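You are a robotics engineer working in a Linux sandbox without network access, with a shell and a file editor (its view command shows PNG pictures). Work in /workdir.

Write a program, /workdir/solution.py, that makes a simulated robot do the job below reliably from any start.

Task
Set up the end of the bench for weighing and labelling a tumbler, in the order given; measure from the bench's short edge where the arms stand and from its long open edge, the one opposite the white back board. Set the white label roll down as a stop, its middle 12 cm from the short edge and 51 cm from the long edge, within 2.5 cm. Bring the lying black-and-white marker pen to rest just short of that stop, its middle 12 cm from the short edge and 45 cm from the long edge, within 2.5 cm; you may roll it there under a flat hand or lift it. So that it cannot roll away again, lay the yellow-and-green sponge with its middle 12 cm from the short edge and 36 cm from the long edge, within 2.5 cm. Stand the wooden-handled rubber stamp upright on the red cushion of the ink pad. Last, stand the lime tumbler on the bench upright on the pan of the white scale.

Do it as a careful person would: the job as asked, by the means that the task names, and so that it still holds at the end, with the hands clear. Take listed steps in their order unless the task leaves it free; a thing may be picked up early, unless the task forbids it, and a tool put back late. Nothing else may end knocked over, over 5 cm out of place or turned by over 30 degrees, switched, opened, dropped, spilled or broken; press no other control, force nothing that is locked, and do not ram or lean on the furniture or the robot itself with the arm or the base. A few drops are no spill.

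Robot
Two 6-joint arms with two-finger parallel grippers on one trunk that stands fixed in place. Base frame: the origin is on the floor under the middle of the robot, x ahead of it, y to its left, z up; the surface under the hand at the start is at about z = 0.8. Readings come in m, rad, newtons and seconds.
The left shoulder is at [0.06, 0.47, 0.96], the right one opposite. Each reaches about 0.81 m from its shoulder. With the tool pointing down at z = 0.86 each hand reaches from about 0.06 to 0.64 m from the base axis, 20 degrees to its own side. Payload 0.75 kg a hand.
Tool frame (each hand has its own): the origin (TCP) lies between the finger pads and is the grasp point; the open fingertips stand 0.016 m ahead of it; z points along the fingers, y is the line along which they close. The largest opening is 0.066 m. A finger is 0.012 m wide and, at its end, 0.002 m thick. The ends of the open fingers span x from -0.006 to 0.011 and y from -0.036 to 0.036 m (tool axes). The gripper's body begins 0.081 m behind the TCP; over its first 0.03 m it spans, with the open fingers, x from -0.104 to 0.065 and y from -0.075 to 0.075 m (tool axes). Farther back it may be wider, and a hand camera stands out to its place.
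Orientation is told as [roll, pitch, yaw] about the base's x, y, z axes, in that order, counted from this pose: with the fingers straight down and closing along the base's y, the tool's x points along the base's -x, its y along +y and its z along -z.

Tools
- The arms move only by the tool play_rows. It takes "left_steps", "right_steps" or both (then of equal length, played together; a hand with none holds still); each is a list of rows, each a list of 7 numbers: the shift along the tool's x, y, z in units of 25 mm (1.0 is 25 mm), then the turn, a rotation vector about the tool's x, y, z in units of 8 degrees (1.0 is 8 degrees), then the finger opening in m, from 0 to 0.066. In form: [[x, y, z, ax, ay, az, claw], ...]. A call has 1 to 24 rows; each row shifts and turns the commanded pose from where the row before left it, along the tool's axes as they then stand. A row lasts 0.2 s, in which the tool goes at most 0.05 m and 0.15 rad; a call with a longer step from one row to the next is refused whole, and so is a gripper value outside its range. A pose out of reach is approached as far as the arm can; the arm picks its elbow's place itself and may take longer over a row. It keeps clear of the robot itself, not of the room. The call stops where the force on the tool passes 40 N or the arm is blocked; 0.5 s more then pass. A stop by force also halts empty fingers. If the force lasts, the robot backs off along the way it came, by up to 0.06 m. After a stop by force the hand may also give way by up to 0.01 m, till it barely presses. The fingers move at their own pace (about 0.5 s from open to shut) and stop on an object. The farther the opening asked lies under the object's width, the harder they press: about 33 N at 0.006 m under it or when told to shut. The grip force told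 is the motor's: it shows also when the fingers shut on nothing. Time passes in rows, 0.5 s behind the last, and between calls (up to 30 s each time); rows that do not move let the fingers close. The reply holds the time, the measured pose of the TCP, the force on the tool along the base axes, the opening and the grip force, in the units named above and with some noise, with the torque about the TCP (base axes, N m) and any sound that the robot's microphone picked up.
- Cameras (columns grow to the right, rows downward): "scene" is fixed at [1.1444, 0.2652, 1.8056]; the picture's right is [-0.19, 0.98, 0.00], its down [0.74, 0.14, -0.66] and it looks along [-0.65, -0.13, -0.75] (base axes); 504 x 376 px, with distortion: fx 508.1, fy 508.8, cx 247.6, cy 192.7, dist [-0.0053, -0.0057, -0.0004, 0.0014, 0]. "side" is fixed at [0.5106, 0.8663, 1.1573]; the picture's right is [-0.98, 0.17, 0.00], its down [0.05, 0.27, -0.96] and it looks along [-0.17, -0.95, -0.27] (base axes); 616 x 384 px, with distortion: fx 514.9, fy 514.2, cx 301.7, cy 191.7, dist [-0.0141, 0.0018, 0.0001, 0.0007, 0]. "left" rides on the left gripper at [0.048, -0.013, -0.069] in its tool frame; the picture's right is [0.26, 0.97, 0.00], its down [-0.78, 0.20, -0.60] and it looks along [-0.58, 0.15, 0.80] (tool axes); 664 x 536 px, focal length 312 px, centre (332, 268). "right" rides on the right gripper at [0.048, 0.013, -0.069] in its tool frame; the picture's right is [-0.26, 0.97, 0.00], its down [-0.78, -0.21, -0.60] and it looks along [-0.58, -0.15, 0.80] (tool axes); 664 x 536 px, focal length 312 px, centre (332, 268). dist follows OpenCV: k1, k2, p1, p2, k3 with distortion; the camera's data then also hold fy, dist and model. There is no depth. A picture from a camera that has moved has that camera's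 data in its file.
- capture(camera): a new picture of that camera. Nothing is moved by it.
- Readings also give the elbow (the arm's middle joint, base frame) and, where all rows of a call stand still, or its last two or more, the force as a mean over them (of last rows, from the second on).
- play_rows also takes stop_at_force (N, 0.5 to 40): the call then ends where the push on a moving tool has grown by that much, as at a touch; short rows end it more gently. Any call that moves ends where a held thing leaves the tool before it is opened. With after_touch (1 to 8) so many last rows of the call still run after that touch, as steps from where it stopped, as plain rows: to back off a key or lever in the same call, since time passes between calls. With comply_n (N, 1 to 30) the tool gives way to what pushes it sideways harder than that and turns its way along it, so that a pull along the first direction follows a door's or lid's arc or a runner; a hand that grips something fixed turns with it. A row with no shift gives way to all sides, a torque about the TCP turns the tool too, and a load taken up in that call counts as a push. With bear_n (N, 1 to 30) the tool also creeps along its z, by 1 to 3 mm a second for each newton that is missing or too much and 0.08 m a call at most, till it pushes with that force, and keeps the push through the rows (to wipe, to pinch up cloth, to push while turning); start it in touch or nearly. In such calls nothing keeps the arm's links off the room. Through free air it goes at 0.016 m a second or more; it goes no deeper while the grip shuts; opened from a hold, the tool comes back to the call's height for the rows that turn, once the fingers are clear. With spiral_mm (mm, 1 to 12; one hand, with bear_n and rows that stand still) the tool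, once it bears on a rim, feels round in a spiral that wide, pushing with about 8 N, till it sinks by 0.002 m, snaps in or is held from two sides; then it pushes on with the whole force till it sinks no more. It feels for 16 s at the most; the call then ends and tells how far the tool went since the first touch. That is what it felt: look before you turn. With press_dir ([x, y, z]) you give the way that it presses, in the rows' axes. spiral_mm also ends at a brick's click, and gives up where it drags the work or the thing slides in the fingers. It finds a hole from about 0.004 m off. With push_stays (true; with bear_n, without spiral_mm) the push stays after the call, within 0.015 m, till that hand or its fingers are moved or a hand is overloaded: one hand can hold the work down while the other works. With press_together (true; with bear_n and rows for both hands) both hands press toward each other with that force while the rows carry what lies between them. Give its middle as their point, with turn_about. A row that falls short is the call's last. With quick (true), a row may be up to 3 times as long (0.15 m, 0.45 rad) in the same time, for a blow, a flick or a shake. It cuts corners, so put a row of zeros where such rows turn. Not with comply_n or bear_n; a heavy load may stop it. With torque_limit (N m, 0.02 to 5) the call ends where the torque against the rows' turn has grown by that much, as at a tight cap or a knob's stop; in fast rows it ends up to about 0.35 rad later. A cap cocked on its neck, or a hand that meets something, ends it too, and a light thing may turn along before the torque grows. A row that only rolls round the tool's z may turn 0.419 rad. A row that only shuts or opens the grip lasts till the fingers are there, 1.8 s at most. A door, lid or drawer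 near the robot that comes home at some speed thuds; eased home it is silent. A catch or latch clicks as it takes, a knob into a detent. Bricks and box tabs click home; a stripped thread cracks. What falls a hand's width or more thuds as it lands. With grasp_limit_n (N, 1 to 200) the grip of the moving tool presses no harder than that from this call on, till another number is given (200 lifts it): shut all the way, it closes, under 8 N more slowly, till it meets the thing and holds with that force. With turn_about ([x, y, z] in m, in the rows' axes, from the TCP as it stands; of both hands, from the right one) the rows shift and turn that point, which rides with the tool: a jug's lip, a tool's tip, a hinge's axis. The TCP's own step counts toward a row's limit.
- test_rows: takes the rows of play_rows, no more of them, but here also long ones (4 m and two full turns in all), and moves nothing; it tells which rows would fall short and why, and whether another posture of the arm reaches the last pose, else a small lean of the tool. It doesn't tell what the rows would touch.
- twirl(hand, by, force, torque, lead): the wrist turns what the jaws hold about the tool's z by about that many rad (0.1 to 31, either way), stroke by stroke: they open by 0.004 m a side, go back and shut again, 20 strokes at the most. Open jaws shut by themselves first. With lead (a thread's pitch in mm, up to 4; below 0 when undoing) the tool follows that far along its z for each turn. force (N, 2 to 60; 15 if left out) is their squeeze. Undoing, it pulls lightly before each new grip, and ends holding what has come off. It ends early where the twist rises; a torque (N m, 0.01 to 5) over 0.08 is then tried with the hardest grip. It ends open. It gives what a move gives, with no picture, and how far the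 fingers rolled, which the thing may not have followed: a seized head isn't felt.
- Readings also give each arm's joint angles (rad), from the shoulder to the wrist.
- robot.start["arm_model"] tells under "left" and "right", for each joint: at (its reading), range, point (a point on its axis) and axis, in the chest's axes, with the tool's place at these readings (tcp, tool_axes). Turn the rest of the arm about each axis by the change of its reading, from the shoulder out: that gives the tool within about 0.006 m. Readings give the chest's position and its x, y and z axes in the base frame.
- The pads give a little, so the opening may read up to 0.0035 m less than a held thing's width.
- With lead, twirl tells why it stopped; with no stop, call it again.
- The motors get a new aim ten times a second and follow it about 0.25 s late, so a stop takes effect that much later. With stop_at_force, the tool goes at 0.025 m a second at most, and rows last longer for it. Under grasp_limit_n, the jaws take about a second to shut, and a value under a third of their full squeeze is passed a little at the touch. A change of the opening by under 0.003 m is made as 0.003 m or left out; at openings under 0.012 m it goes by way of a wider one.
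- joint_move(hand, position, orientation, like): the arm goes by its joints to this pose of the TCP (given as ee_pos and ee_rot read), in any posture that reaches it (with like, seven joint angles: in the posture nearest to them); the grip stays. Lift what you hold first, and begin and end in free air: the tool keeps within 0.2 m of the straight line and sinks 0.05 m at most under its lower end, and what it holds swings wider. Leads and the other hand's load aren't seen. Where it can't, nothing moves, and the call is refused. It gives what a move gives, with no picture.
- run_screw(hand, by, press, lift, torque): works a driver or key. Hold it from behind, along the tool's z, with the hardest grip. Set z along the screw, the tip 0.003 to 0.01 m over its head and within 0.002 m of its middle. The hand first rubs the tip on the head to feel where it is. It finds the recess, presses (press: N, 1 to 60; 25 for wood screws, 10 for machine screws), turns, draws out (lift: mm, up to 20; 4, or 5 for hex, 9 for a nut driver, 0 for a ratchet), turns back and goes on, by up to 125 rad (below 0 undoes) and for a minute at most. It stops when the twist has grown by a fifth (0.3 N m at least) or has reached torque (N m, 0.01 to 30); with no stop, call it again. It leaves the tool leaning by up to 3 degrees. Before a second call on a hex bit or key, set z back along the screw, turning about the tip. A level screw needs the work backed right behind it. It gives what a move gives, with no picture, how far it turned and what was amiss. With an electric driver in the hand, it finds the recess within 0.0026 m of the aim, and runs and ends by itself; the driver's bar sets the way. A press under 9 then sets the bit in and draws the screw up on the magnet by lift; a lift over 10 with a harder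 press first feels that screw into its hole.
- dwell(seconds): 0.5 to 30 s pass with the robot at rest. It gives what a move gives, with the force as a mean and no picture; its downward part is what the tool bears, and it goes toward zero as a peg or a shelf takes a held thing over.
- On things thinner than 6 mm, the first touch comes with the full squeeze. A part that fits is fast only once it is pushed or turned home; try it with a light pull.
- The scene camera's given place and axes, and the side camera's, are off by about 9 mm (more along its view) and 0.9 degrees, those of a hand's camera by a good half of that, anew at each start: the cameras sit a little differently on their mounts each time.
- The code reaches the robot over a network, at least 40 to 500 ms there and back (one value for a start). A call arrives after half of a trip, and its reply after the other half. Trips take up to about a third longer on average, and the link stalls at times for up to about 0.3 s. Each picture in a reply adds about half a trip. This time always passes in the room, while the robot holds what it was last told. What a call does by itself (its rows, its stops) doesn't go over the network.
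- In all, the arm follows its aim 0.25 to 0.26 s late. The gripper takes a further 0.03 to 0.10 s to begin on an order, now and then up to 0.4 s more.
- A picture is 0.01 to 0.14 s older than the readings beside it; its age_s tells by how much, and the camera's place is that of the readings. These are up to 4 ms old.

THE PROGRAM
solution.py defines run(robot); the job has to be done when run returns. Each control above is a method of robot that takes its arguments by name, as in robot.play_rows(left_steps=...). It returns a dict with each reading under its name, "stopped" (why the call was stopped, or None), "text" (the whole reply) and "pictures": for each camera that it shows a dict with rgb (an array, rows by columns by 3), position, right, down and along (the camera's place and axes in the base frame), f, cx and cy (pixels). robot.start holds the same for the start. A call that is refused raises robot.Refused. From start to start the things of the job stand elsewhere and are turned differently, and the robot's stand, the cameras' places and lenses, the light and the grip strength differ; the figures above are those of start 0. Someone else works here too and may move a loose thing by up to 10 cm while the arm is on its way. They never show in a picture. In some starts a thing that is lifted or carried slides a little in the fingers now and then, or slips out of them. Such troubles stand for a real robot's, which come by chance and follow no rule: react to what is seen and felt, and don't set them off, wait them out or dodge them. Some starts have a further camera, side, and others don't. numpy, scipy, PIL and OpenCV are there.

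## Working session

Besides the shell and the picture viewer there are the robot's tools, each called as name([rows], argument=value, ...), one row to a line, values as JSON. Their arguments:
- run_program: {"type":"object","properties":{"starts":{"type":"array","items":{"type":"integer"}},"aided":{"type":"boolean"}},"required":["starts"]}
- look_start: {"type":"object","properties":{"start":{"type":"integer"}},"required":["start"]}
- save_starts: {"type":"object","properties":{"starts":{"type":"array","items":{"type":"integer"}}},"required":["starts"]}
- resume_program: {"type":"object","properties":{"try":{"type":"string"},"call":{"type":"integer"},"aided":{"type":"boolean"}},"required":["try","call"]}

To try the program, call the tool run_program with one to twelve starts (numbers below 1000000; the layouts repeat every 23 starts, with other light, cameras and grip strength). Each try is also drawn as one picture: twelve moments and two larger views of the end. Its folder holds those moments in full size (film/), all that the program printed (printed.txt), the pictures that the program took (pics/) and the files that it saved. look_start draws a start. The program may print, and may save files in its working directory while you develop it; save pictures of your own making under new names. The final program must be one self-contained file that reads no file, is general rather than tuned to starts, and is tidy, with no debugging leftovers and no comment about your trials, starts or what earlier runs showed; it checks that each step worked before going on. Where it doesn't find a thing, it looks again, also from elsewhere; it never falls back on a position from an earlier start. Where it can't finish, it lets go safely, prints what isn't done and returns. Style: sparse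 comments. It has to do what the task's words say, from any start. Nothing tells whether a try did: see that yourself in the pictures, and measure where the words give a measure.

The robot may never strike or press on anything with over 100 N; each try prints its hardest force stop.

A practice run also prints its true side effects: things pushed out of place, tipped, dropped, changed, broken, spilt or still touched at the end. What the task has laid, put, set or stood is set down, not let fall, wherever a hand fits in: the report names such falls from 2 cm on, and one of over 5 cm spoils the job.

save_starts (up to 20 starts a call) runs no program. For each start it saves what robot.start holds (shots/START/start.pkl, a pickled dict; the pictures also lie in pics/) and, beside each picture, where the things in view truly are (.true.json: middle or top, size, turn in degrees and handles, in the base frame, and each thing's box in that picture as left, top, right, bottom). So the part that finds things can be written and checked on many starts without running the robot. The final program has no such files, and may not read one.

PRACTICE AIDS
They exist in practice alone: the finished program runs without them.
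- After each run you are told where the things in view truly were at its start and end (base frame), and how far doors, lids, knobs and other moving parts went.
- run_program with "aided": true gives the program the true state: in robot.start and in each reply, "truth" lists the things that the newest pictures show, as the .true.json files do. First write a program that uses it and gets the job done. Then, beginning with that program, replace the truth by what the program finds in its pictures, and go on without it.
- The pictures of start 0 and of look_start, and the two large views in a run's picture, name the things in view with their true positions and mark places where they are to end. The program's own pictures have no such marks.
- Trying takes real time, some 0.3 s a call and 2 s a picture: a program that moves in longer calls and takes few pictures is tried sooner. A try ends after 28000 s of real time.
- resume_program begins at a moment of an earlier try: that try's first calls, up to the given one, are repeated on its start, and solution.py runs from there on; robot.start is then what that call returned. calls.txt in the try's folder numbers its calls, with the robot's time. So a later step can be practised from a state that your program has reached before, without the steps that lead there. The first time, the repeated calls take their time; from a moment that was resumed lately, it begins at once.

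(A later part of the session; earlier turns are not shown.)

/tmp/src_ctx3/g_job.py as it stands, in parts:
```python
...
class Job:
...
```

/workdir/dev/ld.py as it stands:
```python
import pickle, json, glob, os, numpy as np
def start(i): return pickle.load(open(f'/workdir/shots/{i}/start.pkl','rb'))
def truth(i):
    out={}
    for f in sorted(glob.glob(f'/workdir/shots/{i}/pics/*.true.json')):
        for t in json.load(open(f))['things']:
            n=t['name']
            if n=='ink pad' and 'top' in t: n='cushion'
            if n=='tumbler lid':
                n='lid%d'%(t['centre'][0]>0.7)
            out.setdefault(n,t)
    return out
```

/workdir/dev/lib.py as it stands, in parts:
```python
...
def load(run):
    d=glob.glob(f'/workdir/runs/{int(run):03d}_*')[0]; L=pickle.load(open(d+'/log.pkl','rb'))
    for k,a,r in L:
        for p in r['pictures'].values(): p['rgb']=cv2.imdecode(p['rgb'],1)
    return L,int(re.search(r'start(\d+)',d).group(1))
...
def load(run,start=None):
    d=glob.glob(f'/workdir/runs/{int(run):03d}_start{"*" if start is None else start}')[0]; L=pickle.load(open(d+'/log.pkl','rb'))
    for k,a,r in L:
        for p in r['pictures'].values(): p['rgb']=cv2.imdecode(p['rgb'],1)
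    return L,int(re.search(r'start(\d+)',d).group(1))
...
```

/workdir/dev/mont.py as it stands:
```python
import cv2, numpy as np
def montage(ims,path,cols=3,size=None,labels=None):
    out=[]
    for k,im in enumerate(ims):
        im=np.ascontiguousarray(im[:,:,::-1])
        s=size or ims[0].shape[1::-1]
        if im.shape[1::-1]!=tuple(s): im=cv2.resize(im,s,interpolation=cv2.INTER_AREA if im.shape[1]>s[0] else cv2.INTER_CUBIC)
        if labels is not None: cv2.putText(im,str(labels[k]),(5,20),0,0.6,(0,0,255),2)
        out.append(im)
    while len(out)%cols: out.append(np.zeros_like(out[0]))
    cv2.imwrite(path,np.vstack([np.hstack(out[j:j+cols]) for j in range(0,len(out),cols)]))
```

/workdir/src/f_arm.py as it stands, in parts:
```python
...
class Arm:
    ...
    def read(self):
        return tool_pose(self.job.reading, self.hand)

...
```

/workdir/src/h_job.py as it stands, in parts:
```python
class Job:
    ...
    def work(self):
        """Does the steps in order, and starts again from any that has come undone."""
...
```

```bash
cd /workdir; cat src/a_geo.py src/b_shapes.py src/c_view.py
```

```text
from contextlib import suppress

import cv2
import numpy as np
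from scipy.interpolate import BSpline
from scipy.ndimage import maximum_filter1d
from scipy.spatial import ConvexHull
from scipy.spatial.transform import Rotation

TOP = 0.8
OPEN = 0.066
UP = np.array([0.0, 0.0, 1.0])
TOOL_DOWN = np.diag([-1.0, 1.0, -1.0])
HANDS = ("left", "right")
rad = np.radians


def rot(v):
    return Rotation.from_rotvec(v).as_matrix()


def rotvec(m):
    return Rotation.from_matrix(m).as_rotvec()


def rot_z(a):
    c, s = np.cos(a), np.sin(a)
    return np.array([[c, -s, 0.0], [s, c, 0.0], [0.0, 0.0, 1.0]])


def upright(R):
    """The nearest orientation that is not tilted."""
    return rot_z(np.arctan2(R[1, 0] - R[0, 1], R[0, 0] + R[1, 1]))


def norm(v):
    return np.linalg.norm(v, axis=-1)


def wrap(a, period=2 * np.pi):
    return (a + period / 2) % period - period / 2


class Pose:
    def __init__(self, p=(0, 0, 0), R=None):
        self.p = np.array(p, float)
        self.R = np.eye(3) if R is None else np.array(R, float)

    def __call__(self, points):
        return np.asarray(points) @ self.R.T + self.p

    def __mul__(self, other):
        return Pose(self(other.p), self.R @ other.R)

    def inv(self):
        return Pose(-self.p @ self.R, self.R.T)

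    def nudged(self, d):
        return Pose(self.p + d[:3], rot(d[3:]) @ self.R)

    def shifted(self, d):
        return Pose(self.p + d, self.R)

    def to(self, other):
        return np.r_[other.p - self.p, rotvec(other.R @ self.R.T)]

    @property
    def yaw(self):
        return np.arctan2(self.R[1, 0], self.R[0, 0])


def tool_pose(reading, hand):
    return Pose(reading[hand + "_ee_pos"], Rotation.from_euler("xyz", reading[hand + "_ee_rot"]).as_matrix() @ TOOL_DOWN)


# ---------------------------------------------------------------- shapes

def disc(r, z, n=40, at=(0, 0)):
    a = np.arange(n) * 2 * np.pi / n
    return np.c_[at[0] + r * np.cos(a), at[1] + r * np.sin(a), np.full(n, z)]


def plate(lx, ly, z, corner=0.001, at=(0, 0)):
    a = (np.arange(4)[:, None] + np.linspace(0, 1, 5)).ravel() * np.pi / 2
    sx, sy = np.repeat([1, -1, -1, 1], 5), np.repeat([1, 1, -1, -1], 5)
    return np.c_[at[0] + sx * (lx / 2 - corner) + corner * np.cos(a),
                 at[1] + sy * (ly / 2 - corner) + corner * np.sin(a), np.full(20, z)]


def lathe(*profile, n=40):
    return np.vstack([disc(r, z, n) for r, z in profile])


def rod(*profile):
    return lathe(*profile, n=24)[:, [2, 0, 1]] + [0, 0, 0.009]


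def grid(xs, ys, z):
    return np.array([[x, y, z] for x in xs for y in ys], float)


def rim(lx, ly, z):
    return np.vstack([grid((-0.3 * lx, 0, 0.3 * lx), (-ly / 2, ly / 2), z), grid((-lx / 2, lx / 2), (-0.2 * ly, 0.2 * ly), z)])


class Part:
    """A convex piece of a thing whose outline shows as a step in one colour channel."""

    def __init__(self, points, channel, slack=0.0005, above=-1.0, weight=1.0):
        self.points, self.channel, self.slack, self.above, self.weight = points, channel, slack, above, weight
        self.planes = None
        if np.ptp(points, axis=0).min() > 1e-4:
            self.planes = np.unique(ConvexHull(points).equations.round(6), axis=0)


def finger_cut(side, opening, back):
    """Corners of a finger's cross-section, so far back from its tip."""
    xs = (-0.0015 - 0.348 * back, 0.0085 + 0.205 * back)
    ys = np.array([0.0001 + 0.093 * back, 0.0018 + 0.424 * back]) + opening / 2
    return grid(xs, side * ys, TIP - back)


TIP = 0.0165
PINCH = np.array([0.0035, 0, 0.005])
BOARD_FROM_EDGE = 0.73

PARTS = {
    "roll": [Part(disc(0.0123, 0.044), "dark", 0.0003),
             Part(lathe((0.029, 0), (0.029, 0.044)), "light", above=0.0435, weight=0.5)],
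    "pen": [Part(rod((0.009, 0.0195), (0.009, 0.0655), (0.007, 0.0675)), "dark"),
            Part(rod((0.008, -0.0675), (0.008, -0.0585)), "dark", weight=0.6),
            Part(rod((0.0085, -0.0585), (0.0085, 0.0195)), "light", 0.001, weight=0.4)],
    "sponge": [Part(np.vstack([plate(0.0955, 0.0655, 0.0255, 0.009), plate(0.0955, 0.0655, 0.030, 0.009),
                               plate(0.094, 0.064, 0.0314, 0.009), plate(0.0915, 0.0615, 0.032, 0.007)]), "green"),
               Part(np.vstack([plate(0.092, 0.062, 0, 0.007), plate(0.096, 0.066, 0.002, 0.009),
                               plate(0.096, 0.066, 0.0245, 0.009)]), "yellow", 0.001, weight=0.3)],
    "stamp": [Part(np.vstack([plate(0.061, 0.031, 0.0045, 0.003), plate(0.061, 0.031, 0.014, 0.003),
                              plate(0.057, 0.027, 0.0165, 0.002)]), "wood"),
              Part(lathe((0.0072, 0.036), (0.0135, 0.054), (0.015, 0.060), (0.015, 0.065), (0.013, 0.071),
                         (0.008, 0.076), (0.001, 0.078), n=24), "wood"),
              Part(lathe((0.008, 0.017), (0.007, 0.036), n=16), "wood", weight=0.2)],
    "pad": [Part(plate(0.1015, 0.0635, 0.014, 0.002), "red", 0.001)],
    "tumbler": [Part(lathe((0.025, 0), (0.028, 0.004), (0.028, 0.195), (0.027, 0.198), (0.024, 0.2)), "lime")],
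    "scale": [Part(np.vstack([plate(0.17, 0.22, 0.012, 0.02), plate(0.17, 0.22, 0.016, 0.02),
                              plate(0.166, 0.216, 0.018, 0.018)]), "light", 0.001),
              Part(disc(0.009, 0.02, 24, (-0.055, 0.086)), "dark", 0.001, weight=0.5),
              Part(plate(0.06, 0.024, 0.0183, at=(0, 0.086)), "dim", 0.001, weight=0.5)],
}
THINGS = tuple(PARTS)
UPRIGHT = ("roll", "stamp", "tumbler")

# For the coarse search: (colour class, wanted or not, points on or around the thing).
PROBES = {
    "roll": [("dark", 1, disc(0.005, 0.044, 4)), ("light", 1, disc(0.02, 0.044, 10))],
    "pen": [("dark", 1, grid((0.027, 0.043, 0.06), (-0.003, 0.003), 0.009)),
            ("light", 1, grid((-0.045, -0.03, -0.01, 0.007), (0,), 0.012)),
            ("dark", -1, np.vstack([grid((0.03, 0.055), (-0.021, 0.021), 0.009), [[0.08, 0, 0.009]]]))],
    "sponge": [("green", 1, grid((-0.039, 0, 0.039), (-0.024, 0, 0.024), 0.03)), ("green", -1, rim(0.116, 0.086, 0.03))],
    "stamp": [("wood", 1, disc(0.008, 0.063, 4)), ("wood", 1, grid((-0.025, 0, 0.025), (-0.009, 0.009), 0.016)),
              ("wood", -1, disc(0.048, 0.016, 8))],
    "pad": [("red", 1, grid((-0.042, 0, 0.042), (-0.023, 0, 0.023), 0.014)), ("red", -1, rim(0.13, 0.092, 0.014))],
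    "tumbler": [("lime", 1, lathe((0.02, 0.008), (0.02, 0.07), n=6)), ("lime", 1, lathe((0.02, 0.13), (0.02, 0.192), n=6))],
    "scale": [("inset", 1, grid((-0.024, -0.012, 0, 0.012, 0.024), (0.08, 0.092), 0.018)),
              ("inset", 1, disc(0.004, 0.018, 4, (-0.055, 0.086))),
              ("inset", -1, np.vstack([grid((-0.075, -0.038, 0.04, 0.06), (0.086,), 0.018), grid((-0.055, 0), (0.065,), 0.018)])),
              ("inset", -1, grid((-0.035, -0.015, 0.005, 0.025), (0.104,), 0.018)),
              ("light", 1, grid((-0.07, 0, 0.07), (-0.07, -0.02, 0.04), 0.018))],
}
PERIOD = {"roll": 0, "tumbler": 0, "pen": 2 * np.pi, "scale": 2 * np.pi, "sponge": np.pi, "stamp": np.pi, "pad": np.pi}


# ---------------------------------------------------------------- pictures

HUES = {"red": (0, 13, 0.22), "wood": (28, 11, 0.28), "yellow": (50, 10, 0.3), "lime": (78, 16, 0.35), "green": (137, 28, 0.2)}
# Channel: weights of R, G, B and the least step that counts as an outline.
CHANNELS = {"red": ((1, -0.5, -0.5), 0.1), "wood": ((0, 1, -1), 0.04), "yellow": ((0.5, 0.5, -1), 0.08),
            "lime": ((0, 1, -1), 0.12), "green": ((-1, 1, 0), 0.05), "dark": ((-0.3, -0.5, -0.2), 0.16),
            "dim": ((-0.7, 0, -0.3), 0.06), "light": ((0.3, 0.5, 0.2), 0.06), "any": ((0.3, 0.4, 0.3), 0.03)}


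class View:
    def __init__(self, name, picture, reading):
        self.name, self.reading = name, reading
        self.given = Pose(picture["position"], np.array([picture["right"], picture["down"], picture["along"]]).T)
        self.given.R = rot(rotvec(self.given.R))
        self.f = np.array([picture["f"], picture.get("fy", picture["f"])], float)
        self.centre = np.array([picture["cx"], picture["cy"]], float) - 0.5
        self.dist = picture.get("dist")
        self.cam = self.given
        self.im = self.balanced(np.asarray(picture["rgb"])[:, :, :3])
        self.size = np.array(self.im.shape[1::-1])
        self.blocked = np.zeros(self.im.shape[:2], np.uint8)
        self.cache = {}

    @staticmethod
    def balanced(rgb):
        im = rgb.astype(np.float32) + 2
        s = im[::3, ::3].reshape(-1, 3)
        level = s.mean(1)
        grey = (np.ptp(s, axis=1) < 0.3 * s.max(1)) & (level > 0.45 * np.percentile(level, 90))
        if grey.sum() < 50:
            return im / 160
        return im / (np.median(s[grey] / level[grey, None], 0) * np.median(level[grey]))

    def channel(self, key):
        if key not in self.cache:
            self.cache[key] = cv2.GaussianBlur(self.im @ np.float32(CHANNELS[key][0]), (0, 0), 0.7)
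        return self.cache[key]

    def colour_class(self, key):
        if (key,) not in self.cache:
            self.cache[key,] = self.classify(key)
        return self.cache[key,]

    def classify(self, key):
        if "hsv" not in self.cache:
            self.cache["hsv"] = cv2.split(cv2.cvtColor(cv2.GaussianBlur(self.im, (0, 0), 0.6), cv2.COLOR_RGB2HSV))
        h, s, v = self.cache["hsv"]
        if key in HUES:
            hue, width, least = HUES[key]
            out = ((np.abs(wrap(h - hue, 360)) < width) & (s > least) & (v > 0.16)) * np.float32(2) - 1
        elif key == "dark":
            out = np.clip((0.52 - v) / 0.15, -1, 1)
        elif key == "light":
            out = np.minimum(np.clip((v - 0.7) / 0.4, -1, 1), np.clip((0.22 - s) / 0.1, -1, 1))
        else:
            size = 51 if self.name in HANDS else 19
            level = self.channel("light")
            around = cv2.morphologyEx(level, cv2.MORPH_CLOSE, np.ones((size, size), np.uint8))
            out = np.clip((0.91 - level / around) / 0.05, -1, np.where((around > 0.8) & ((s < 0.3) | (v < 0.5)), 1, -1))
        if key != "lime":
            out = out * (self.colour_class("lime") <= 0)
        return (out * (1 - self.blocked)).astype(np.float32)

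    def project(self, points):
        q = (np.asarray(points) - self.cam.p) @ self.cam.R
        depth = q[..., 2]
        xy = np.clip(q[..., :2] / np.maximum(depth, 1e-4)[..., None], -30, 30)
        if self.dist is not None:
            k1, k2, p1, p2, k3 = self.dist[:5]
            x, y = np.moveaxis(np.clip(xy, -1, 1), -1, 0)
            r2 = x * x + y * y
            k = r2 * (k1 + r2 * (k2 + r2 * k3))
            xy = xy + np.stack([x * k + 2 * p1 * x * y + p2 * (r2 + 2 * x * x), y * k + p1 * (r2 + 2 * y * y) + 2 * p2 * x * y], -1)
        return xy * self.f + self.centre, depth

    def free(self, uv, border=2):
        inside = ((uv > border) & (uv < self.size - 1 - border)).all(-1)
        u, v = np.moveaxis(np.clip(np.rint(uv), 0, self.size - 1).astype(int), -1, 0)
        return inside & (self.blocked[v, u] == 0)

    def block(self, uv, margin):
        hull = cv2.convexHull(np.int32(uv))
        cv2.fillConvexPoly(self.blocked, hull, 1)
        cv2.polylines(self.blocked, [hull], True, 1, 2 * margin + 1)

    def sample(self, image, uv):
        uv = np.float32(uv)
        return cv2.remap(image, uv[..., 0], uv[..., 1], cv2.INTER_LINEAR, borderMode=cv2.BORDER_CONSTANT)

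    def outline(self, points, step=5.0, most=60):
        """Points along the silhouette of a convex body, with their outward normals in the picture."""
        uv, depth = self.project(points)
        front = depth > 0.012
        if front.sum() < 3 or (uv[front].max(0) < 0).any() or (uv[front].min(0) > self.size).any():
            return np.zeros((0, 3)), np.zeros((0, 2))
        points, uv, depth = points[front], uv[front], depth[front]
        a = cv2.convexHull(np.float32(uv), returnPoints=False).ravel()
        b = np.roll(a, -1)
        length = norm(points[b] - points[a]).clip(1e-9)
        length = np.minimum(length, norm(uv[b] - uv[a]) * depth[a] / self.f[0] + 1e-9)
        run = np.r_[0, np.cumsum(length)]
        n = int(np.clip(run[-1] * self.f[0] / np.median(depth) / step, 10, most))
        at = (np.arange(n) + 0.5) / n * run[-1]
        k = np.searchsorted(run, at) - 1
        t = ((at - run[k]) / length[k])[:, None]
        along = uv[b[k]] - uv[a[k]]
        normal = along[:, ::-1] * [1, -1] / norm(along).clip(1e-9)[:, None]
        normal *= np.sign(((uv[a[k]] - uv.mean(0)) * normal).sum(1))[:, None]
        return points[a[k]] * (1 - t) + points[b[k]] * t, normal

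    def edges(self, key, uv, normal, reach, spread=1.0):
        """Where the channel steps down along each normal: the pixels, and which of them were found."""
        half = int(np.ceil(2 * reach.max())) + 6
        s = np.arange(-half, half + 1) * 0.5
        line = uv[:, None] + s[None, :, None] * normal[:, None]
        side = (normal[:, ::-1] * [1, -1])[:, None] * spread
        offsets = (-1, 0, 1) if spread < 2 else np.linspace(-1, 1, 9)
        profile = np.mean([self.sample(self.channel(key), line + k * side) for k in offsets], 0)
        slope = profile[:, 3:-5] - profile[:, 5:-3]
        step = profile[:, :-8] - profile[:, 8:]
        if key == "any":
            slope, step = np.abs(slope), np.abs(step)
        free = self.free(line)
        s = s[4:-4]
        good = (step > CHANNELS[key][1]) & free[:, :-8] & free[:, 8:] & (np.abs(s) <= reach[:, None])
        good[:, 1:-1] &= (slope[:, 1:-1] >= slope[:, :-2]) & (slope[:, 1:-1] > slope[:, 2:])
        merit = np.where(good, slope * np.exp(-0.7 * (s / reach[:, None]) ** 2), 0)[:, 1:-1]
        k, i = merit.argmax(1) + 1, np.arange(len(uv))
        lo, mid, hi = slope[i, k - 1], slope[i, k], slope[i, k + 1]
        fine = np.clip(0.5 * (hi - lo) / np.maximum(2 * mid - lo - hi, 1e-6), -0.5, 0.5)
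        return uv + (s[k] + 0.5 * fine)[:, None] * normal, merit.max(1) > 0

    def pull(self, points, normal):
        """How a pixel moves along its normal as its point moves in the room."""
        q = (points - self.cam.p) @ self.cam.R
        n = normal * self.f / q[:, 2:]
        return np.c_[n, -(n * q[:, :2]).sum(1) / q[:, 2]] @ self.cam.R.T


CELL = 0.003
AREA = np.array([[0.15, -0.62], [0.93, 0.52]])


def search(view, name, allowed, stance=None, count=3):
    """The likeliest places and turns of a thing on the bench, by its colours."""
    stance = stance or Pose()
    xs, ys = (np.arange(AREA[0, k], AREA[1, k], CELL) for k in (0, 1))
    pad = 45
    maps = {}

    def flat(key, z):
        if (key, z) not in maps:
            floor = np.stack(np.broadcast_arrays(xs[:, None], ys[None], TOP + z), -1)
            uv, depth = view.project(floor)
            maps[key, z] = np.pad(view.sample(view.colour_class(key), uv) * (depth > 0.02), pad)
        return maps[key, z]

    groups = [(key, sign, stance(points)) for key, sign, points in PROBES[name]]
    key, _, points = groups[0]
    inside = allowed(np.stack(np.broadcast_arrays(xs[:, None], ys[None], TOP), -1))
    seen = np.argwhere((flat(key, round(points[0, 2], 3))[pad:-pad, pad:-pad] > 0) & inside)
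    if len(seen) < 4:
        return []
    reach = int(norm(points[0, :2]) / CELL) + 12
    i0, j0 = np.maximum(seen.min(0) - reach, 0)
    i1, j1 = np.minimum(seen.max(0) + reach, [len(xs), len(ys)])
    period = PERIOD[name] if stance.R[2, 2] > 0.99 else 2 * np.pi
    turns = np.arange(0, period, rad(7.5 if period > 4 else 12)) if period else [0.0]
    best, best_turn = np.full((i1 - i0, j1 - j0), -9, np.float32), np.zeros((i1 - i0, j1 - j0), np.float32)
    for turn in turns:
        scores = []
        for key, sign, points in groups:
            total = np.zeros_like(best)
            for (di, dj), z in zip(np.rint(points @ rot_z(turn).T / CELL).astype(int)[:, :2] + pad, points[:, 2]):
                total += flat(key, round(z, 3))[i0 + di:i1 + di, j0 + dj:j1 + dj]
            scores.append(total * np.float32(sign / len(points)))
        score = 0.5 * (np.minimum.reduce(scores) + sum(scores) / len(scores))
        best_turn[score > best] = turn
        best = np.maximum(best, score)
    best = cv2.GaussianBlur(best, (0, 0), 0.8) * inside[i0:i1, j0:j1]
    found = []
    while len(found) < count and best.max() > 0.12:
        i, j = np.unravel_index(best.argmax(), best.shape)
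        found.append((float(best[i, j]), Pose([xs[i0 + i], ys[j0 + j], TOP], rot_z(best_turn[i, j])) * stance))
        cv2.circle(best, (int(j), int(i)), 10, -9, -1)
    return found
```

```bash
cd /workdir; cat src/e_plan.py src/f_arm.py; cat dev/lib.py; for s in 25 26 27 33; do tail -3 runs/013_start$s/calls.txt; ls runs/013_start$s runs/013_start$s/pics | tr '\n' ' '; echo; done
```

```text
# ---------------------------------------------------------------- planning
# A stance of the hand is [x, y, z, yaw, roll, pitch]: the TCP, and the turns away from pointing straight down.

def turned(q):
    q = np.asarray(q, float)
    R = Rotation.from_euler("ZXY", q[..., 3:].reshape(-1, 3) * [1, 1, -1]).as_matrix() @ TOOL_DOWN
    return R.reshape(q.shape[:-1] + (3, 3))


def pose_of(q):
    return Pose(q[:3], turned(q))


def unwound(q, hand):
    """The same stances, with the yaw counted from the direction in which the arm points."""
    q = np.array(q, float)
    heading = np.arctan2(q[..., 1] - shoulder(hand)[1], q[..., 0] - shoulder(hand)[0])
    q[..., 3] = heading + wrap(q[..., 3] - heading)
    return q


def stance_of(pose, hand):
    return unwound(np.r_[pose.p, Rotation.from_matrix(pose.R @ TOOL_DOWN).as_euler("ZXY") * [1, 1, -1]], hand)


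def backed(q, distance):
    q = np.array(q, float)
    q[..., :3] -= distance * turned(q)[..., 2]
    return q


def raised(q, height):
    return q + np.r_[0, 0, height, 0, 0, 0]


def posture(hand, p, R):
    """Solves the arm for TCP poses. Returns elbow, wrist, the three wrist angles and how far the joints are from their limits."""
    wrist = p - 0.1997 * R[..., 2]
    arm = wrist - shoulder(hand)
    out, length = norm(arm[..., :2]), norm(arm)
    flat = arm * [1, 1, 0] / out[..., None]
    lift = np.arctan2(arm[..., 2], out) + np.arccos(np.clip((length ** 2 + 0.306 ** 2 - 0.3 ** 2) / (0.612 * length), -1, 1))
    elbow = shoulder(hand) + 0.306 * (np.cos(lift)[..., None] * flat + np.sin(lift)[..., None] * UP)
    ex, ey = (wrist - elbow) / norm(wrist - elbow)[..., None], np.cross(UP, flat)
    ez = np.cross(ex, ey)
    tx, ty, tz = ((e * R[..., 2]).sum(-1) for e in (ex, ey, ez))
    twist, bend = np.arctan2(ty, -tz), np.arccos(tx.clip(-1, 1))
    hinge = np.cos(twist)[..., None] * ey + np.sin(twist)[..., None] * ez
    spin = np.arctan2((hinge * R[..., 0]).sum(-1), (hinge * R[..., 1]).sum(-1))
    spare = np.minimum.reduce([(0.587 - length) * 8, (length - 0.17) * 4, lift - 0.17, 2.16 - bend, bend - 0.2,
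                               2.0 - np.abs(twist), 2.6 - np.abs(spin)])
    return elbow, wrist, np.stack([twist, bend, spin], -1), spare


def shell(x, y, z):
    xs, ys = (np.linspace(a, b, int(np.ceil((b - a) / 0.022)) + 1) for a, b in (x, y))
    face = grid(xs, ys, z[0])
    edge = face[np.isin(face[:, 0], x) | np.isin(face[:, 1], y)]
    return np.vstack([face, edge[::2] + [0, 0, z[1] - z[0]]])


HAND_BODY = np.vstack([shell((-0.035, 0.03), (-0.075, 0.075), (-0.081, -0.12)), shell((-0.108, -0.05), (-0.028, 0.028), (-0.088, -0.15)),
                       shell((0.045, 0.065), (-0.025, 0.025), (-0.062, -0.11))])
# Upright prisms: centre x, y, half sizes, corner radius, height. The pad's lid may lie on either side.
PRISMS = {"roll": [(0, 0, 0.029, 0.029, 0.029, 0.044)], "pen": [(0, 0, 0.068, 0.01, 0.005, 0.019)],
          "sponge": [(0, 0, 0.048, 0.033, 0.005, 0.032)], "pad": [(0, 0, 0.055, 0.108, 0.003, 0.016)],
          "stamp": [(0, 0, 0.031, 0.016, 0.003, 0.017), (0, 0, 0.015, 0.015, 0.015, 0.078)],
          "tumbler": [(0, 0, 0.028, 0.028, 0.028, 0.2)], "scale": [(0, 0, 0.085, 0.11, 0.02, 0.02)]}
SKIN = {"roll": lathe((0.029, 0), (0.029, 0.044), n=10), "pen": grid(np.linspace(-0.068, 0.068, 7), (-0.009, 0.009), 0),
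        "sponge": grid(np.linspace(-0.048, 0.048, 5), (-0.033, 0, 0.033), 0), "stamp": grid((-0.031, 0, 0.031), (-0.016, 0.016), 0),
        "tumbler": lathe((0.028, 0), (0.028, 0.07), (0.028, 0.2), n=10)}


def prisms_of(name, pose):
    return [(*pose([x, y, 0])[:2], pose.yaw, hx, hy, r, pose.p[2] + h) for x, y, hx, hy, r, h in PRISMS[name]]


def distance(prisms, points):
    x, y, z = np.ascontiguousarray(np.moveaxis(points, -1, 0), np.float32)
    least = np.full(x.shape, 1, np.float32)
    for cx, cy, yaw, hx, hy, r, top in np.float32(prisms):
        c, s, dx, dy = np.cos(yaw), np.sin(yaw), x - cx, y - cy
        u, v = np.abs(c * dx + s * dy) - (hx - r), np.abs(c * dy - s * dx) - (hy - r)
        side = np.sqrt(np.maximum(u, 0) ** 2 + np.maximum(v, 0) ** 2) + np.minimum(np.maximum(u, v), 0) - r
        above = z - top
        gap = np.sqrt(np.maximum(side, 0) ** 2 + np.maximum(above, 0) ** 2) + np.minimum(np.maximum(side, above), 0)
        np.minimum(least, gap, out=least)
    return least


class Room:
    """What one hand has to keep clear of."""

    def __init__(self, world, hand, without=()):
        self.hand, self.error = hand, world.pose[hand]
        self.prisms = [(0, 0, 0, 0.19, 0.62, 0, 0.835), (0, 0, 0, 0.03, 0.03, 0.03, 2)]
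        self.prisms += [(*shoulder(h)[:2], 0, 0.075, 0.075, 0.075, 1.0) for h in HANDS]
        self.prisms += [p for name, pose in world.known().items() if name not in without for p in prisms_of(name, pose)]
        if "bench" in world.pose:
            bench = world.pose["bench"]
            self.prisms.append((*bench([0.52, -BOARD_FROM_EDGE - 0.015, 0])[:2], bench.yaw, 0.5, 0.015, 0, TOP + 0.14))
            self.prisms.append((world.far + 0.3, 0, 0, 0.3, 1, 0, TOP + 0.4))

    def spare(self, q):
        return posture(self.hand, q[..., :3] - self.error.p, self.error.R.T @ turned(q))[3]

    def check(self, q, opening, load=None, around=()):
        """Clearances of fingers, arm and load, the lowest point of fingers and load, the joints' spare and the wrist angles.
        The prisms in `around` are those of the thing that the fingers are about to enclose."""
        p, R = q[..., :3], turned(q)
        elbow, wrist, angles, spare = posture(self.hand, p - self.error.p, self.error.R.T @ R)

        def placed(local):
            return np.float32(local) @ np.float32(R.swapaxes(-1, -2)) + np.float32(p[..., None, :])

        fingers = placed(np.vstack([finger_cut(s, opening, b) for s in (-1, 1) for b in (0, 0.015, 0.03, 0.045, 0.065)]))
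        body = placed(HAND_BODY)
        links = np.concatenate([placed([[0, 0, -0.14], [0, 0, -0.17]]),
                                wrist[..., None, :] + (elbow - wrist)[..., None, :] * np.linspace(0, 1, 8)[:, None]], -2)
        every = self.prisms + list(around)
        arm = np.minimum.reduce([distance(every, body).min(-1), distance(every, links).min(-1) - 0.042, body[..., 2].min(-1) - TOP])
        near, low = distance(self.prisms, fingers).min(-1), fingers[..., 2].min(-1) - TOP
        if load is not None:
            load = placed(load)
            near, low = np.minimum(near, distance(self.prisms, load).min(-1)), load[..., 2].min(-1) - TOP
        return near, arm, low, spare, angles

    def strain(self, q, opening, load=None, around=()):
        """The cost of working in these stances; inf where the hand does not fit or reach."""
        cost = np.full(q.shape[:-1], np.inf)
        ok = self.spare(q) > 0
        if ok.any():
            near, arm, _, spare, angles = self.check(q[ok], opening, load, around)
            soft = 4 * shortfall(near, 0.012) + 4 * shortfall(arm, 0.035) + 1.5 * shortfall(spare, 0.35) + 0.1 * (angles[..., ::2] ** 2).sum(-1)
            cost[ok] = np.where((near > 0.0015) & (arm > 0.008), soft, np.inf)
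        return cost

    def judge(self, q, opening, load):
        """The costs of several ways, and which of them are clear."""
        near, arm, low, spare, angles = self.check(q, opening, load)
        gap, metric = np.minimum(near, low), q * [1, 1, 1, 0.06, 0.15, 0.15]
        steps = norm(np.diff(metric, axis=1)) + 0.03 * norm(np.diff(angles, axis=1))
        pain = 3 * shortfall(gap, 0.05 if load is None else 0.028) + 3 * shortfall(arm, 0.055) + 2 * shortfall(spare, 0.2)
        if load is not None:
            below = (load @ turned(q).swapaxes(-1, -2) + q[..., None, :3]) * [1, 1, 0] + TOP * UP
            pain += np.maximum(low - 0.035, 0) / 0.008 + 1.5 * shortfall(distance(self.prisms, below).min(-1).clip(0), 0.015)
        worst = np.minimum.reduce([gap, arm - 0.005, spare / 10 + 0.004])
        fault = np.maximum(np.minimum(0.006, worst[:, [0, -1]].min(1) - 0.002)[:, None] - worst, 0)
        cost = (steps + (0.01 + steps) * (pain[:, 1:] + pain[:, :-1]) / 2).sum(1)
        return cost + 300 * fault.sum(1) + 300 * (np.diff(metric, 2, axis=1) ** 2).sum((1, 2)), fault.max(1) < 0.001

    def route(self, start, end, opening, load=None):
        """A smooth, clear way between two stances (None if there is none), and its cost. A load is kept low, and
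        beside things rather than over them."""
        inner = BSpline.design_matrix(np.linspace(0, 1, 28), np.r_[0, 0, 0, np.linspace(0, 1, 4), 1, 1, 1], 3).toarray()[:, 1:-1]
        line = np.linspace(start, end, 28)
        scale = np.array([0.07, 0.07, 0.07, 0.5, 0, 0.3] if load is None else [0.06, 0.06, 0.012, 0.5, 0, 0])
        rng = np.random.default_rng(0)

        def judge(bends):
            return self.judge(line + inner @ (bends * scale), opening, load)

        def fittest(bends):
            return bends[np.argsort(judge(bends)[0])[:5]]

        best = np.zeros((1, 4, 6))
        for size, count in ((1.3, 240), (0.6, 120), (0.3, 80)):
            noise = (rng.normal(size=(count, 1, 6)) + 0.6 * rng.normal(size=(count, 4, 6))) * (rng.random((count, 1, 6)) < 0.7)
            best = fittest(np.concatenate([best, best[rng.integers(len(best), size=count)] + size * noise]))
        best, probes = best[0], np.eye(24).reshape(24, 4, 6)
        for reach in np.geomspace(0.15, 0.02, 14):
            slope = (judge(best + reach * probes)[0] - judge(best - reach * probes)[0]).reshape(4, 6)
            best = fittest(best - np.r_[0, np.geomspace(0.01, 1, 9)][:, None, None] * slope / (np.linalg.norm(slope) + 1e-9))[0]
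        cost, clear = judge(best[None])
        return (line + inner @ (best * scale), cost[0]) if clear[0] else (None, np.inf)

    def viewpoint(self, point, yaw):
        """A stance from which the hand's camera sees a point ahead of the fingertips, looking about that way."""
        turn, pitch, far = (a.ravel() for a in np.meshgrid(rad(np.arange(-180, 180, 15)), rad([-10, 0, 12, 25, 40]), [0.38, 0.33, 0.28, 0.23]))
        q = np.c_[np.tile(point, (len(far), 1)), yaw + turn, 0 * far, pitch]
        q[:, :3] -= (turned(q) @ ([0.048, 0, -0.069] + far[:, None] * [-0.33, 0, 0.944])[..., None])[..., 0]
        cost = 2 * self.strain(q, OPEN) + np.abs(turn) + np.abs(pitch) + 8 * (0.38 - far)
        ok = np.isfinite(cost)
        cost[ok] += 20 * shortfall(self.check(q[ok], OPEN)[0], 0.06) if ok.any() else 0
        return q[cost.argmin()] if ok.any() else None


def shortfall(value, wanted):
    return np.maximum(1 - value / wanted, 0) ** 2


# ---------------------------------------------------------------- moving

class Mishap(Exception):
    pass


class Slip(Mishap):
    pass


def big_joints(hand, pose):
    """The angles of the three big joints, how each moves the tool, and how far friction and weight hold each back."""
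    base, (elbow, wrist) = shoulder(hand), posture(hand, pose.p, pose.R)[:2]
    flat = (wrist - base) * [1, 1, 0] / norm((wrist - base)[:2])
    across = np.cross(flat, UP)
    upper, fore = (np.arctan2(v[2], v @ flat) for v in (elbow - base, wrist - elbow))
    twists = np.array([np.r_[np.cross(axis, pose.p - at), axis] for axis, at in ((UP, base), (across, base), (-across, elbow))])
    lever = (pose([0, 0, -0.1]) - base) @ flat - 0.45
    angles = np.array([np.arctan2(flat[1], flat[0]), upper, upper - fore])
    return angles, twists, rad([0.07, 0.95 + 1.7 * lever, 0.32]), rad([0, 3 * lever, 0])


class Arm:
    def __init__(self, job, hand):
        self.job, self.world, self.hand = job, job.world, hand
        self.aimed, self.claw, self.lean = self.read(), OPEN, np.zeros(3)

    def read(self):
        return tool_pose(self.job.reading, self.hand)

    def pose(self):
        return self.world.tool(self.hand, self.read())

    def stance(self):
        return stance_of(self.pose(), self.hand)

    def opening(self):
        return self.job.reading[self.hand + "_opening"]

    def squeeze(self):
        return self.job.reading[self.hand + "_gripper_force"]

    def laden(self):
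        return self.squeeze() > 1.5 and self.opening() > 0.004

    def play(self, aims, rest=3):
        """Sends the commanded pose through these poses. Returns False if a load's shifting stopped it on the way."""
        robot, rows, aimed = self.job.robot, [], self.aimed
        for aim in list(aims) + [aims[-1] if len(aims) else aimed] * rest:
            start, whole = aimed, aimed.to(aim)
            count = int(max(norm(whole[:3]) / 0.048, norm(whole[3:]) / 0.145)) + 1
            for k in range(1, count + 1):
                before, aimed = aimed, start.nudged(whole * k / count)
                step = before.inv() * aimed
                rows.append(([*map(float, step.p / 0.025), *map(float, rotvec(step.R) / rad(8)), self.claw], aimed))
        for k in range(0, len(rows), 24):
            steps, aims = zip(*rows[k:k + 24])
            try:
                self.job.reading = robot.play_rows(**{self.hand + "_steps": list(steps)})
            except robot.Refused as refusal:
                raise Mishap(f"a move was refused: {refusal}") from None
            self.aimed = aims[-1]
            stopped = self.job.reading["stopped"] or ("out of reach" in self.job.reading["text"] and "a pose is out of reach")
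            if stopped:
                note("  STOPPED", stopped, self.opening(), self.squeeze())
                _, _, band, sag = big_joints(self.hand, self.read())
                self.aimed, self.lean = self.read(), np.clip(-sag / band, -1, 1)
                if "left the tool" not in stopped:
                    raise Mishap(stopped.split(";")[0])
                self.job.reading = robot.dwell(seconds=0.6)
                if self.world.held and not self.laden():
                    raise Slip(f"the {self.world.held} slipped out of the fingers")
                return False
        return True

    def aims(self, path, speed):
        """The commands that take the true tool along a path of stances, easing in and out and leading the joints' friction."""
        path = np.vstack([self.stance(), path])
        step = np.diff(path, axis=0)
        run = np.r_[0, np.cumsum(np.maximum(norm(step[:, :3]) / speed, np.abs(step[:, 3:]).sum(1) / min(0.13, 6 * speed)) + 1e-9)]
        count = int(np.ceil(run[-1])) + (3 if run[-1] > 2 else 1 if run[-1] > 0.3 else 0)
        pace = np.minimum(np.minimum(np.arange(1, count + 1) / 2, np.arange(count, 0, -1) / 4), 1)
        at = np.cumsum(pace) / pace.sum() * run[-1]
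        angles, twists, band, sag = big_joints(self.hand, self.read())
        lag = self.read().to(self.aimed) - (self.lean * band + sag) @ twists
        error, aims = self.world.pose[self.hand], []
        for q in np.stack([np.interp(at, run, column) for column in path.T], -1):
            pose, before = Pose(q[:3] - error.p, error.R.T @ turned(q)), angles
            angles, twists, band, sag = big_joints(self.hand, pose)
            self.lean = np.clip(self.lean + (angles - before) / rad(0.05), -1, 1)
            aims.append(pose.nudged(lag + (self.lean * band + sag) @ twists))
        return aims

    def move(self, path, speed=0.03, rest=3):
        path = np.atleast_2d(path)
        for _ in range(5):
            if self.play(self.aims(path, speed), rest):
                note("    move", speed, "miss", (self.pose().to(pose_of(path[-1])) * [1000, 1000, 1000, 57, 57, 57]).round(1))
                return
            path = path[min(norm(path[:, :3] - self.stance()[:3]).argmin() + 1, len(path) - 1):]
        raise Mishap("the load does not sit still in the fingers")

    def settle(self, q, tolerance=0.0015, tries=3):
        for _ in range(tries):
            miss = self.pose().to(pose_of(q))
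            if norm(miss[:3] * [1, 1, 0.7]) < tolerance and norm(miss[3:]) < 14 * tolerance:
                return
            self.move(q, 0.012)

    def relax(self):
        """Takes the push off whatever the hand bears on."""
        _, twists, _, sag = big_joints(self.hand, self.read())
        self.lean = np.zeros(3)
        self.play([self.read().nudged(sag @ twists)], 1)

    def grip(self, opening):
        self.claw = float(min(opening, OPEN))
        if not self.play([]):
            self.play([])
import glob
for _f in sorted(glob.glob('/workdir/src/*.py')): exec(compile(open(_f).read(),_f,'exec'))
import sys; sys.path.insert(0,'/workdir/dev')
from ld import *
from mont import montage
TN={'roll':'label roll','pen':'marker pen','sponge':'sponge','stamp':'rubber stamp','pad':'cushion','tumbler':'lime travel tumbler','scale':'kitchen scale pan'}
def tpose(T):
    out={}
    for n,k in TN.items():
        if k not in T: continue
        t=T[k]; c=np.array(t.get('centre',t.get('top')),float)
        y=t.get('yaw')
        if y is None:
            q=np.array(t['corners']); d=q[0]-q[3]; y=np.degrees(np.arctan2(d[1],d[0]))
        y=np.radians(y)
        if n=='scale': y+=np.pi; c=c+rot_z(y)@[0,0.018,0]
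        out[n]=Pose([c[0],c[1],TOP],rot_z(y))
    return out
def tdict(lst):
    out={}
    for t in lst:
        n=t['name']
        if n=='ink pad' and 'top' in t: n='cushion'
        out.setdefault(n,t)
    return out
def overlay(v,W,zoom=1):
    im=np.uint8(np.clip(v.im*150,0,255)); im=cv2.resize(im,None,fx=zoom,fy=zoom,interpolation=cv2.INTER_CUBIC)
    for n,pose in W.known().items():
        for part in PARTS[n]:
            p,_=v.outline(pose(part.points),step=3,most=200)
            if len(p):
                for u in v.project(p)[0]:
                    x,y=np.int32(np.rint((u+0.5)*zoom-0.5))
                    if 0<=x<im.shape[1] and 0<=y<im.shape[0]: im[y,x]=(255,0,255)
    if 'bench' in W.pose:
        a=np.arange(0,0.75,0.005)
        for l in (np.c_[0*a,-a,0*a],np.c_[a,0*a,0*a],np.c_[a,0*a-BOARD_FROM_EDGE,0*a]):
            for u in v.project(W.pose['bench'](l))[0]:
                x,y=np.int32(np.rint((u+0.5)*zoom-0.5))
                if 0<=x<im.shape[1] and 0<=y<im.shape[0]: im[y,x]=(0,0,255)
    return im
def bench_true(i):
    l=i%23
    y0=0.40 if l in(0,15) else 0.25 if l in(1,2,4,5,7,10,17,20) else 0.30 if l in(18,19,21) else 0.35
    return np.array([0.28 if l==22 else 0.23,y0,TOP])
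def note(*a): print(*[np.round(x,4).tolist() if isinstance(x,(np.ndarray,float,np.floating)) else x for x in a])
def load(run):
    d=glob.glob(f'/workdir/runs/{int(run):03d}_*')[0]; L=pickle.load(open(d+'/log.pkl','rb'))
    for k,a,r in L:
        for p in r['pictures'].values(): p['rgb']=cv2.imdecode(p['rgb'],1)
    return L,int(re.search(r'start(\d+)',d).group(1))
import re
def load(run,start=None):
    d=glob.glob(f'/workdir/runs/{int(run):03d}_start{"*" if start is None else start}')[0]; L=pickle.load(open(d+'/log.pkl','rb'))
    for k,a,r in L:
        for p in r['pictures'].values(): p['rgb']=cv2.imdecode(p['rgb'],1)
    return L,int(re.search(r'start(\d+)',d).group(1))
def views_of(L):
    last=None
    for n,(k,a,r) in enumerate(L):
        if k!='capture': last=r
        for c in ['scene','side','left','right']:
            if c in r['pictures']:
                v=View(c,r['pictures'][c],last); v.n=n; v.est=r.get('est',{}).get(c); v.truth=r.get('truth'); yield v
def restore(v):
    W=World(); P,cam,held,lost=v.est; W.pose={n:Pose(*x) for n,x in P.items()}; W.lost=lost; v.cam=Pose(*cam); return W
10 25.6 s capture
11 26.5 s capture
12 27.2 s capture
runs/013_start25: calls.txt film film.png pics printed.txt solution.py  runs/013_start25/pics: 000_left.json 000_left.png 000_right.json 000_right.png 000_scene.json 000_scene.png 000_side.json 000_side.png 002_right.json 002_right.png 006_right.json 006_right.png 008_left.json 008_left.png 011_left.json 011_left.png 014_left.json 014_left.png 015_scene.json 015_scene.png 016_side.json 016_side.png 
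10 23.6 s capture
11 24.3 s capture
12 24.7 s capture
runs/013_start26: calls.txt film film.png pics printed.txt solution.py  runs/013_start26/pics: 000_left.json 000_left.png 000_right.json 000_right.png 000_scene.json 000_scene.png 000_side.json 000_side.png 003_right.json 003_right.png 006_right.json 006_right.png 008_left.json 008_left.png 011_left.json 011_left.png 013_left.json 013_left.png 014_scene.json 014_scene.png 015_side.json 015_side.png 
10 25.6 s capture
11 26.4 s capture
12 26.7 s capture
runs/013_start27: calls.txt film film.png pics printed.txt solution.py  runs/013_start27/pics: 000_left.json 000_left.png 000_right.json 000_right.png 000_scene.json 000_scene.png 000_side.json 000_side.png 003_right.json 003_right.png 006_right.json 006_right.png 008_left.json 008_left.png 011_left.json 011_left.png 013_left.json 013_left.png 015_scene.json 015_scene.png 016_side.json 016_side.png 
10 24.1 s capture
11 25.0 s capture
12 25.8 s capture
runs/013_start33: calls.txt film film.png pics printed.txt solution.py  runs/013_start33/pics: 000_left.json 000_left.png 000_right.json 000_right.png 000_scene.json 000_scene.png 000_side.json 000_side.png 002_right.json 002_right.png 005_right.json 005_right.png 007_left.json 007_left.png 010_left.json 010_left.png 013_left.json 013_left.png 014_scene.json 014_scene.png 015_side.json 015_side.png 
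```

```bash
cd /workdir; export OMP_NUM_THREADS=1 OPENBLAS_NUM_THREADS=1; free -m; cat /sys/fs/cgroup/memory.max 2>/dev/null; cat /sys/fs/cgroup/memory.events 2>/dev/null; dmesg 2>/dev/null | tail -5; cat > dev/replay.py <<'EOF'
# replays a logged run against the present sources until the calls differ
import sys,resource,time; sys.path.insert(0,'/workdir/dev')
exec(open('/workdir/dev/lib.py').read())
L,s=load(sys.argv[1],sys.argv[2]); upto=int(sys.argv[3])
class Done(Exception): pass
class Fake:
    class Refused(Exception): pass
    def __init__(s): s.start=L[0][2]; s.n=0
    def __getattr__(s,k):
        def f(**a):
            s.n+=1
            print('   call',s.n,k,'rss %d MB'%(resource.getrusage(0).ru_maxrss/1024),'cpu %.1f'%time.process_time())
            if s.n>upto or L[s.n][0]!=k: raise Done
            return L[s.n][2]
        return f
job=Job(Fake())
try: job.work()
except Done: pass
EOF
python dev/replay.py 13 28 14
```

```text
               total        used        free      shared  buff/cache   available
Mem:            3984         264        3813          13          60        3719
Swap:              0           0           0
  look scene SP1.4 ST1.2 TU1.4 SC1.2
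  look side sp1.2 st0.9 tu1.4 sc1.3 RO1.3 PA1.3
  look left sp1.4 sc1.3
  look right ro1.4 st1.0 pa1.4
   call 1 play_rows rss 319 MB cpu 2.4
    move 0.03 miss [0.6, 0.5, 1.7, 0.6, -0.2, -0.2]
   call 2 capture rss 319 MB cpu 2.4
  look right ro1.4 st1.2 pa1.4 sc1.1
   call 3 play_rows rss 339 MB cpu 3.0
    move 0.03 miss [-2.0, 0.5, 0.0, -0.8, -0.2, 0.6]
   call 4 capture rss 339 MB cpu 3.0
  look right ro1.4 sp1.3 st1.2 pa1.4 tu1.4 sc1.2 PE1.3
   call 5 play_rows rss 369 MB cpu 3.6
    move 0.03 miss [-0.6, 1.7, 3.5, -0.0, -0.2, 0.4]
   call 6 capture rss 369 MB cpu 3.6
  look left sc1.1
   call 7 play_rows rss 395 MB cpu 4.3
    move 0.03 miss [0.3, -1.5, 0.1, -0.6, -0.1, -0.5]
   call 8 capture rss 395 MB cpu 4.3
  look left pe1.1 sp1.3 sc1.2
   call 9 play_rows rss 419 MB cpu 5.0
    move 0.03 miss [-0.8, -2.6, 2.4, 1.3, -0.4, 0.2]
   call 10 capture rss 419 MB cpu 5.0
  look left ro1.1 sp1.3 st1.0 pa1.2 tu1.3 sc1.3
   call 11 capture rss 419 MB cpu 5.3
  look scene 
   call 12 capture rss 430 MB cpu 5.5
  look side ro1.3 pe0.9 sp1.4 st1.0 pa1.4 tu1.4 sc1.3
   option roll right [30.0, 0.0, 0.0] 30.0 [0.0, 0.0, 0.0] 0.0082 0.1203
PLAN roll right  [30.0, 0.0, -0.0]
   call 13 play_rows rss 700 MB cpu 10.6
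    move 0.03 miss [4.0, 0.4, 3.6, 0.2, -0.7, -0.5]
   call 14 capture rss 700 MB cpu 10.7
  look right ro1.4 st1.1 sc1.3
   call 15 play_rows rss 700 MB cpu 10.9
```

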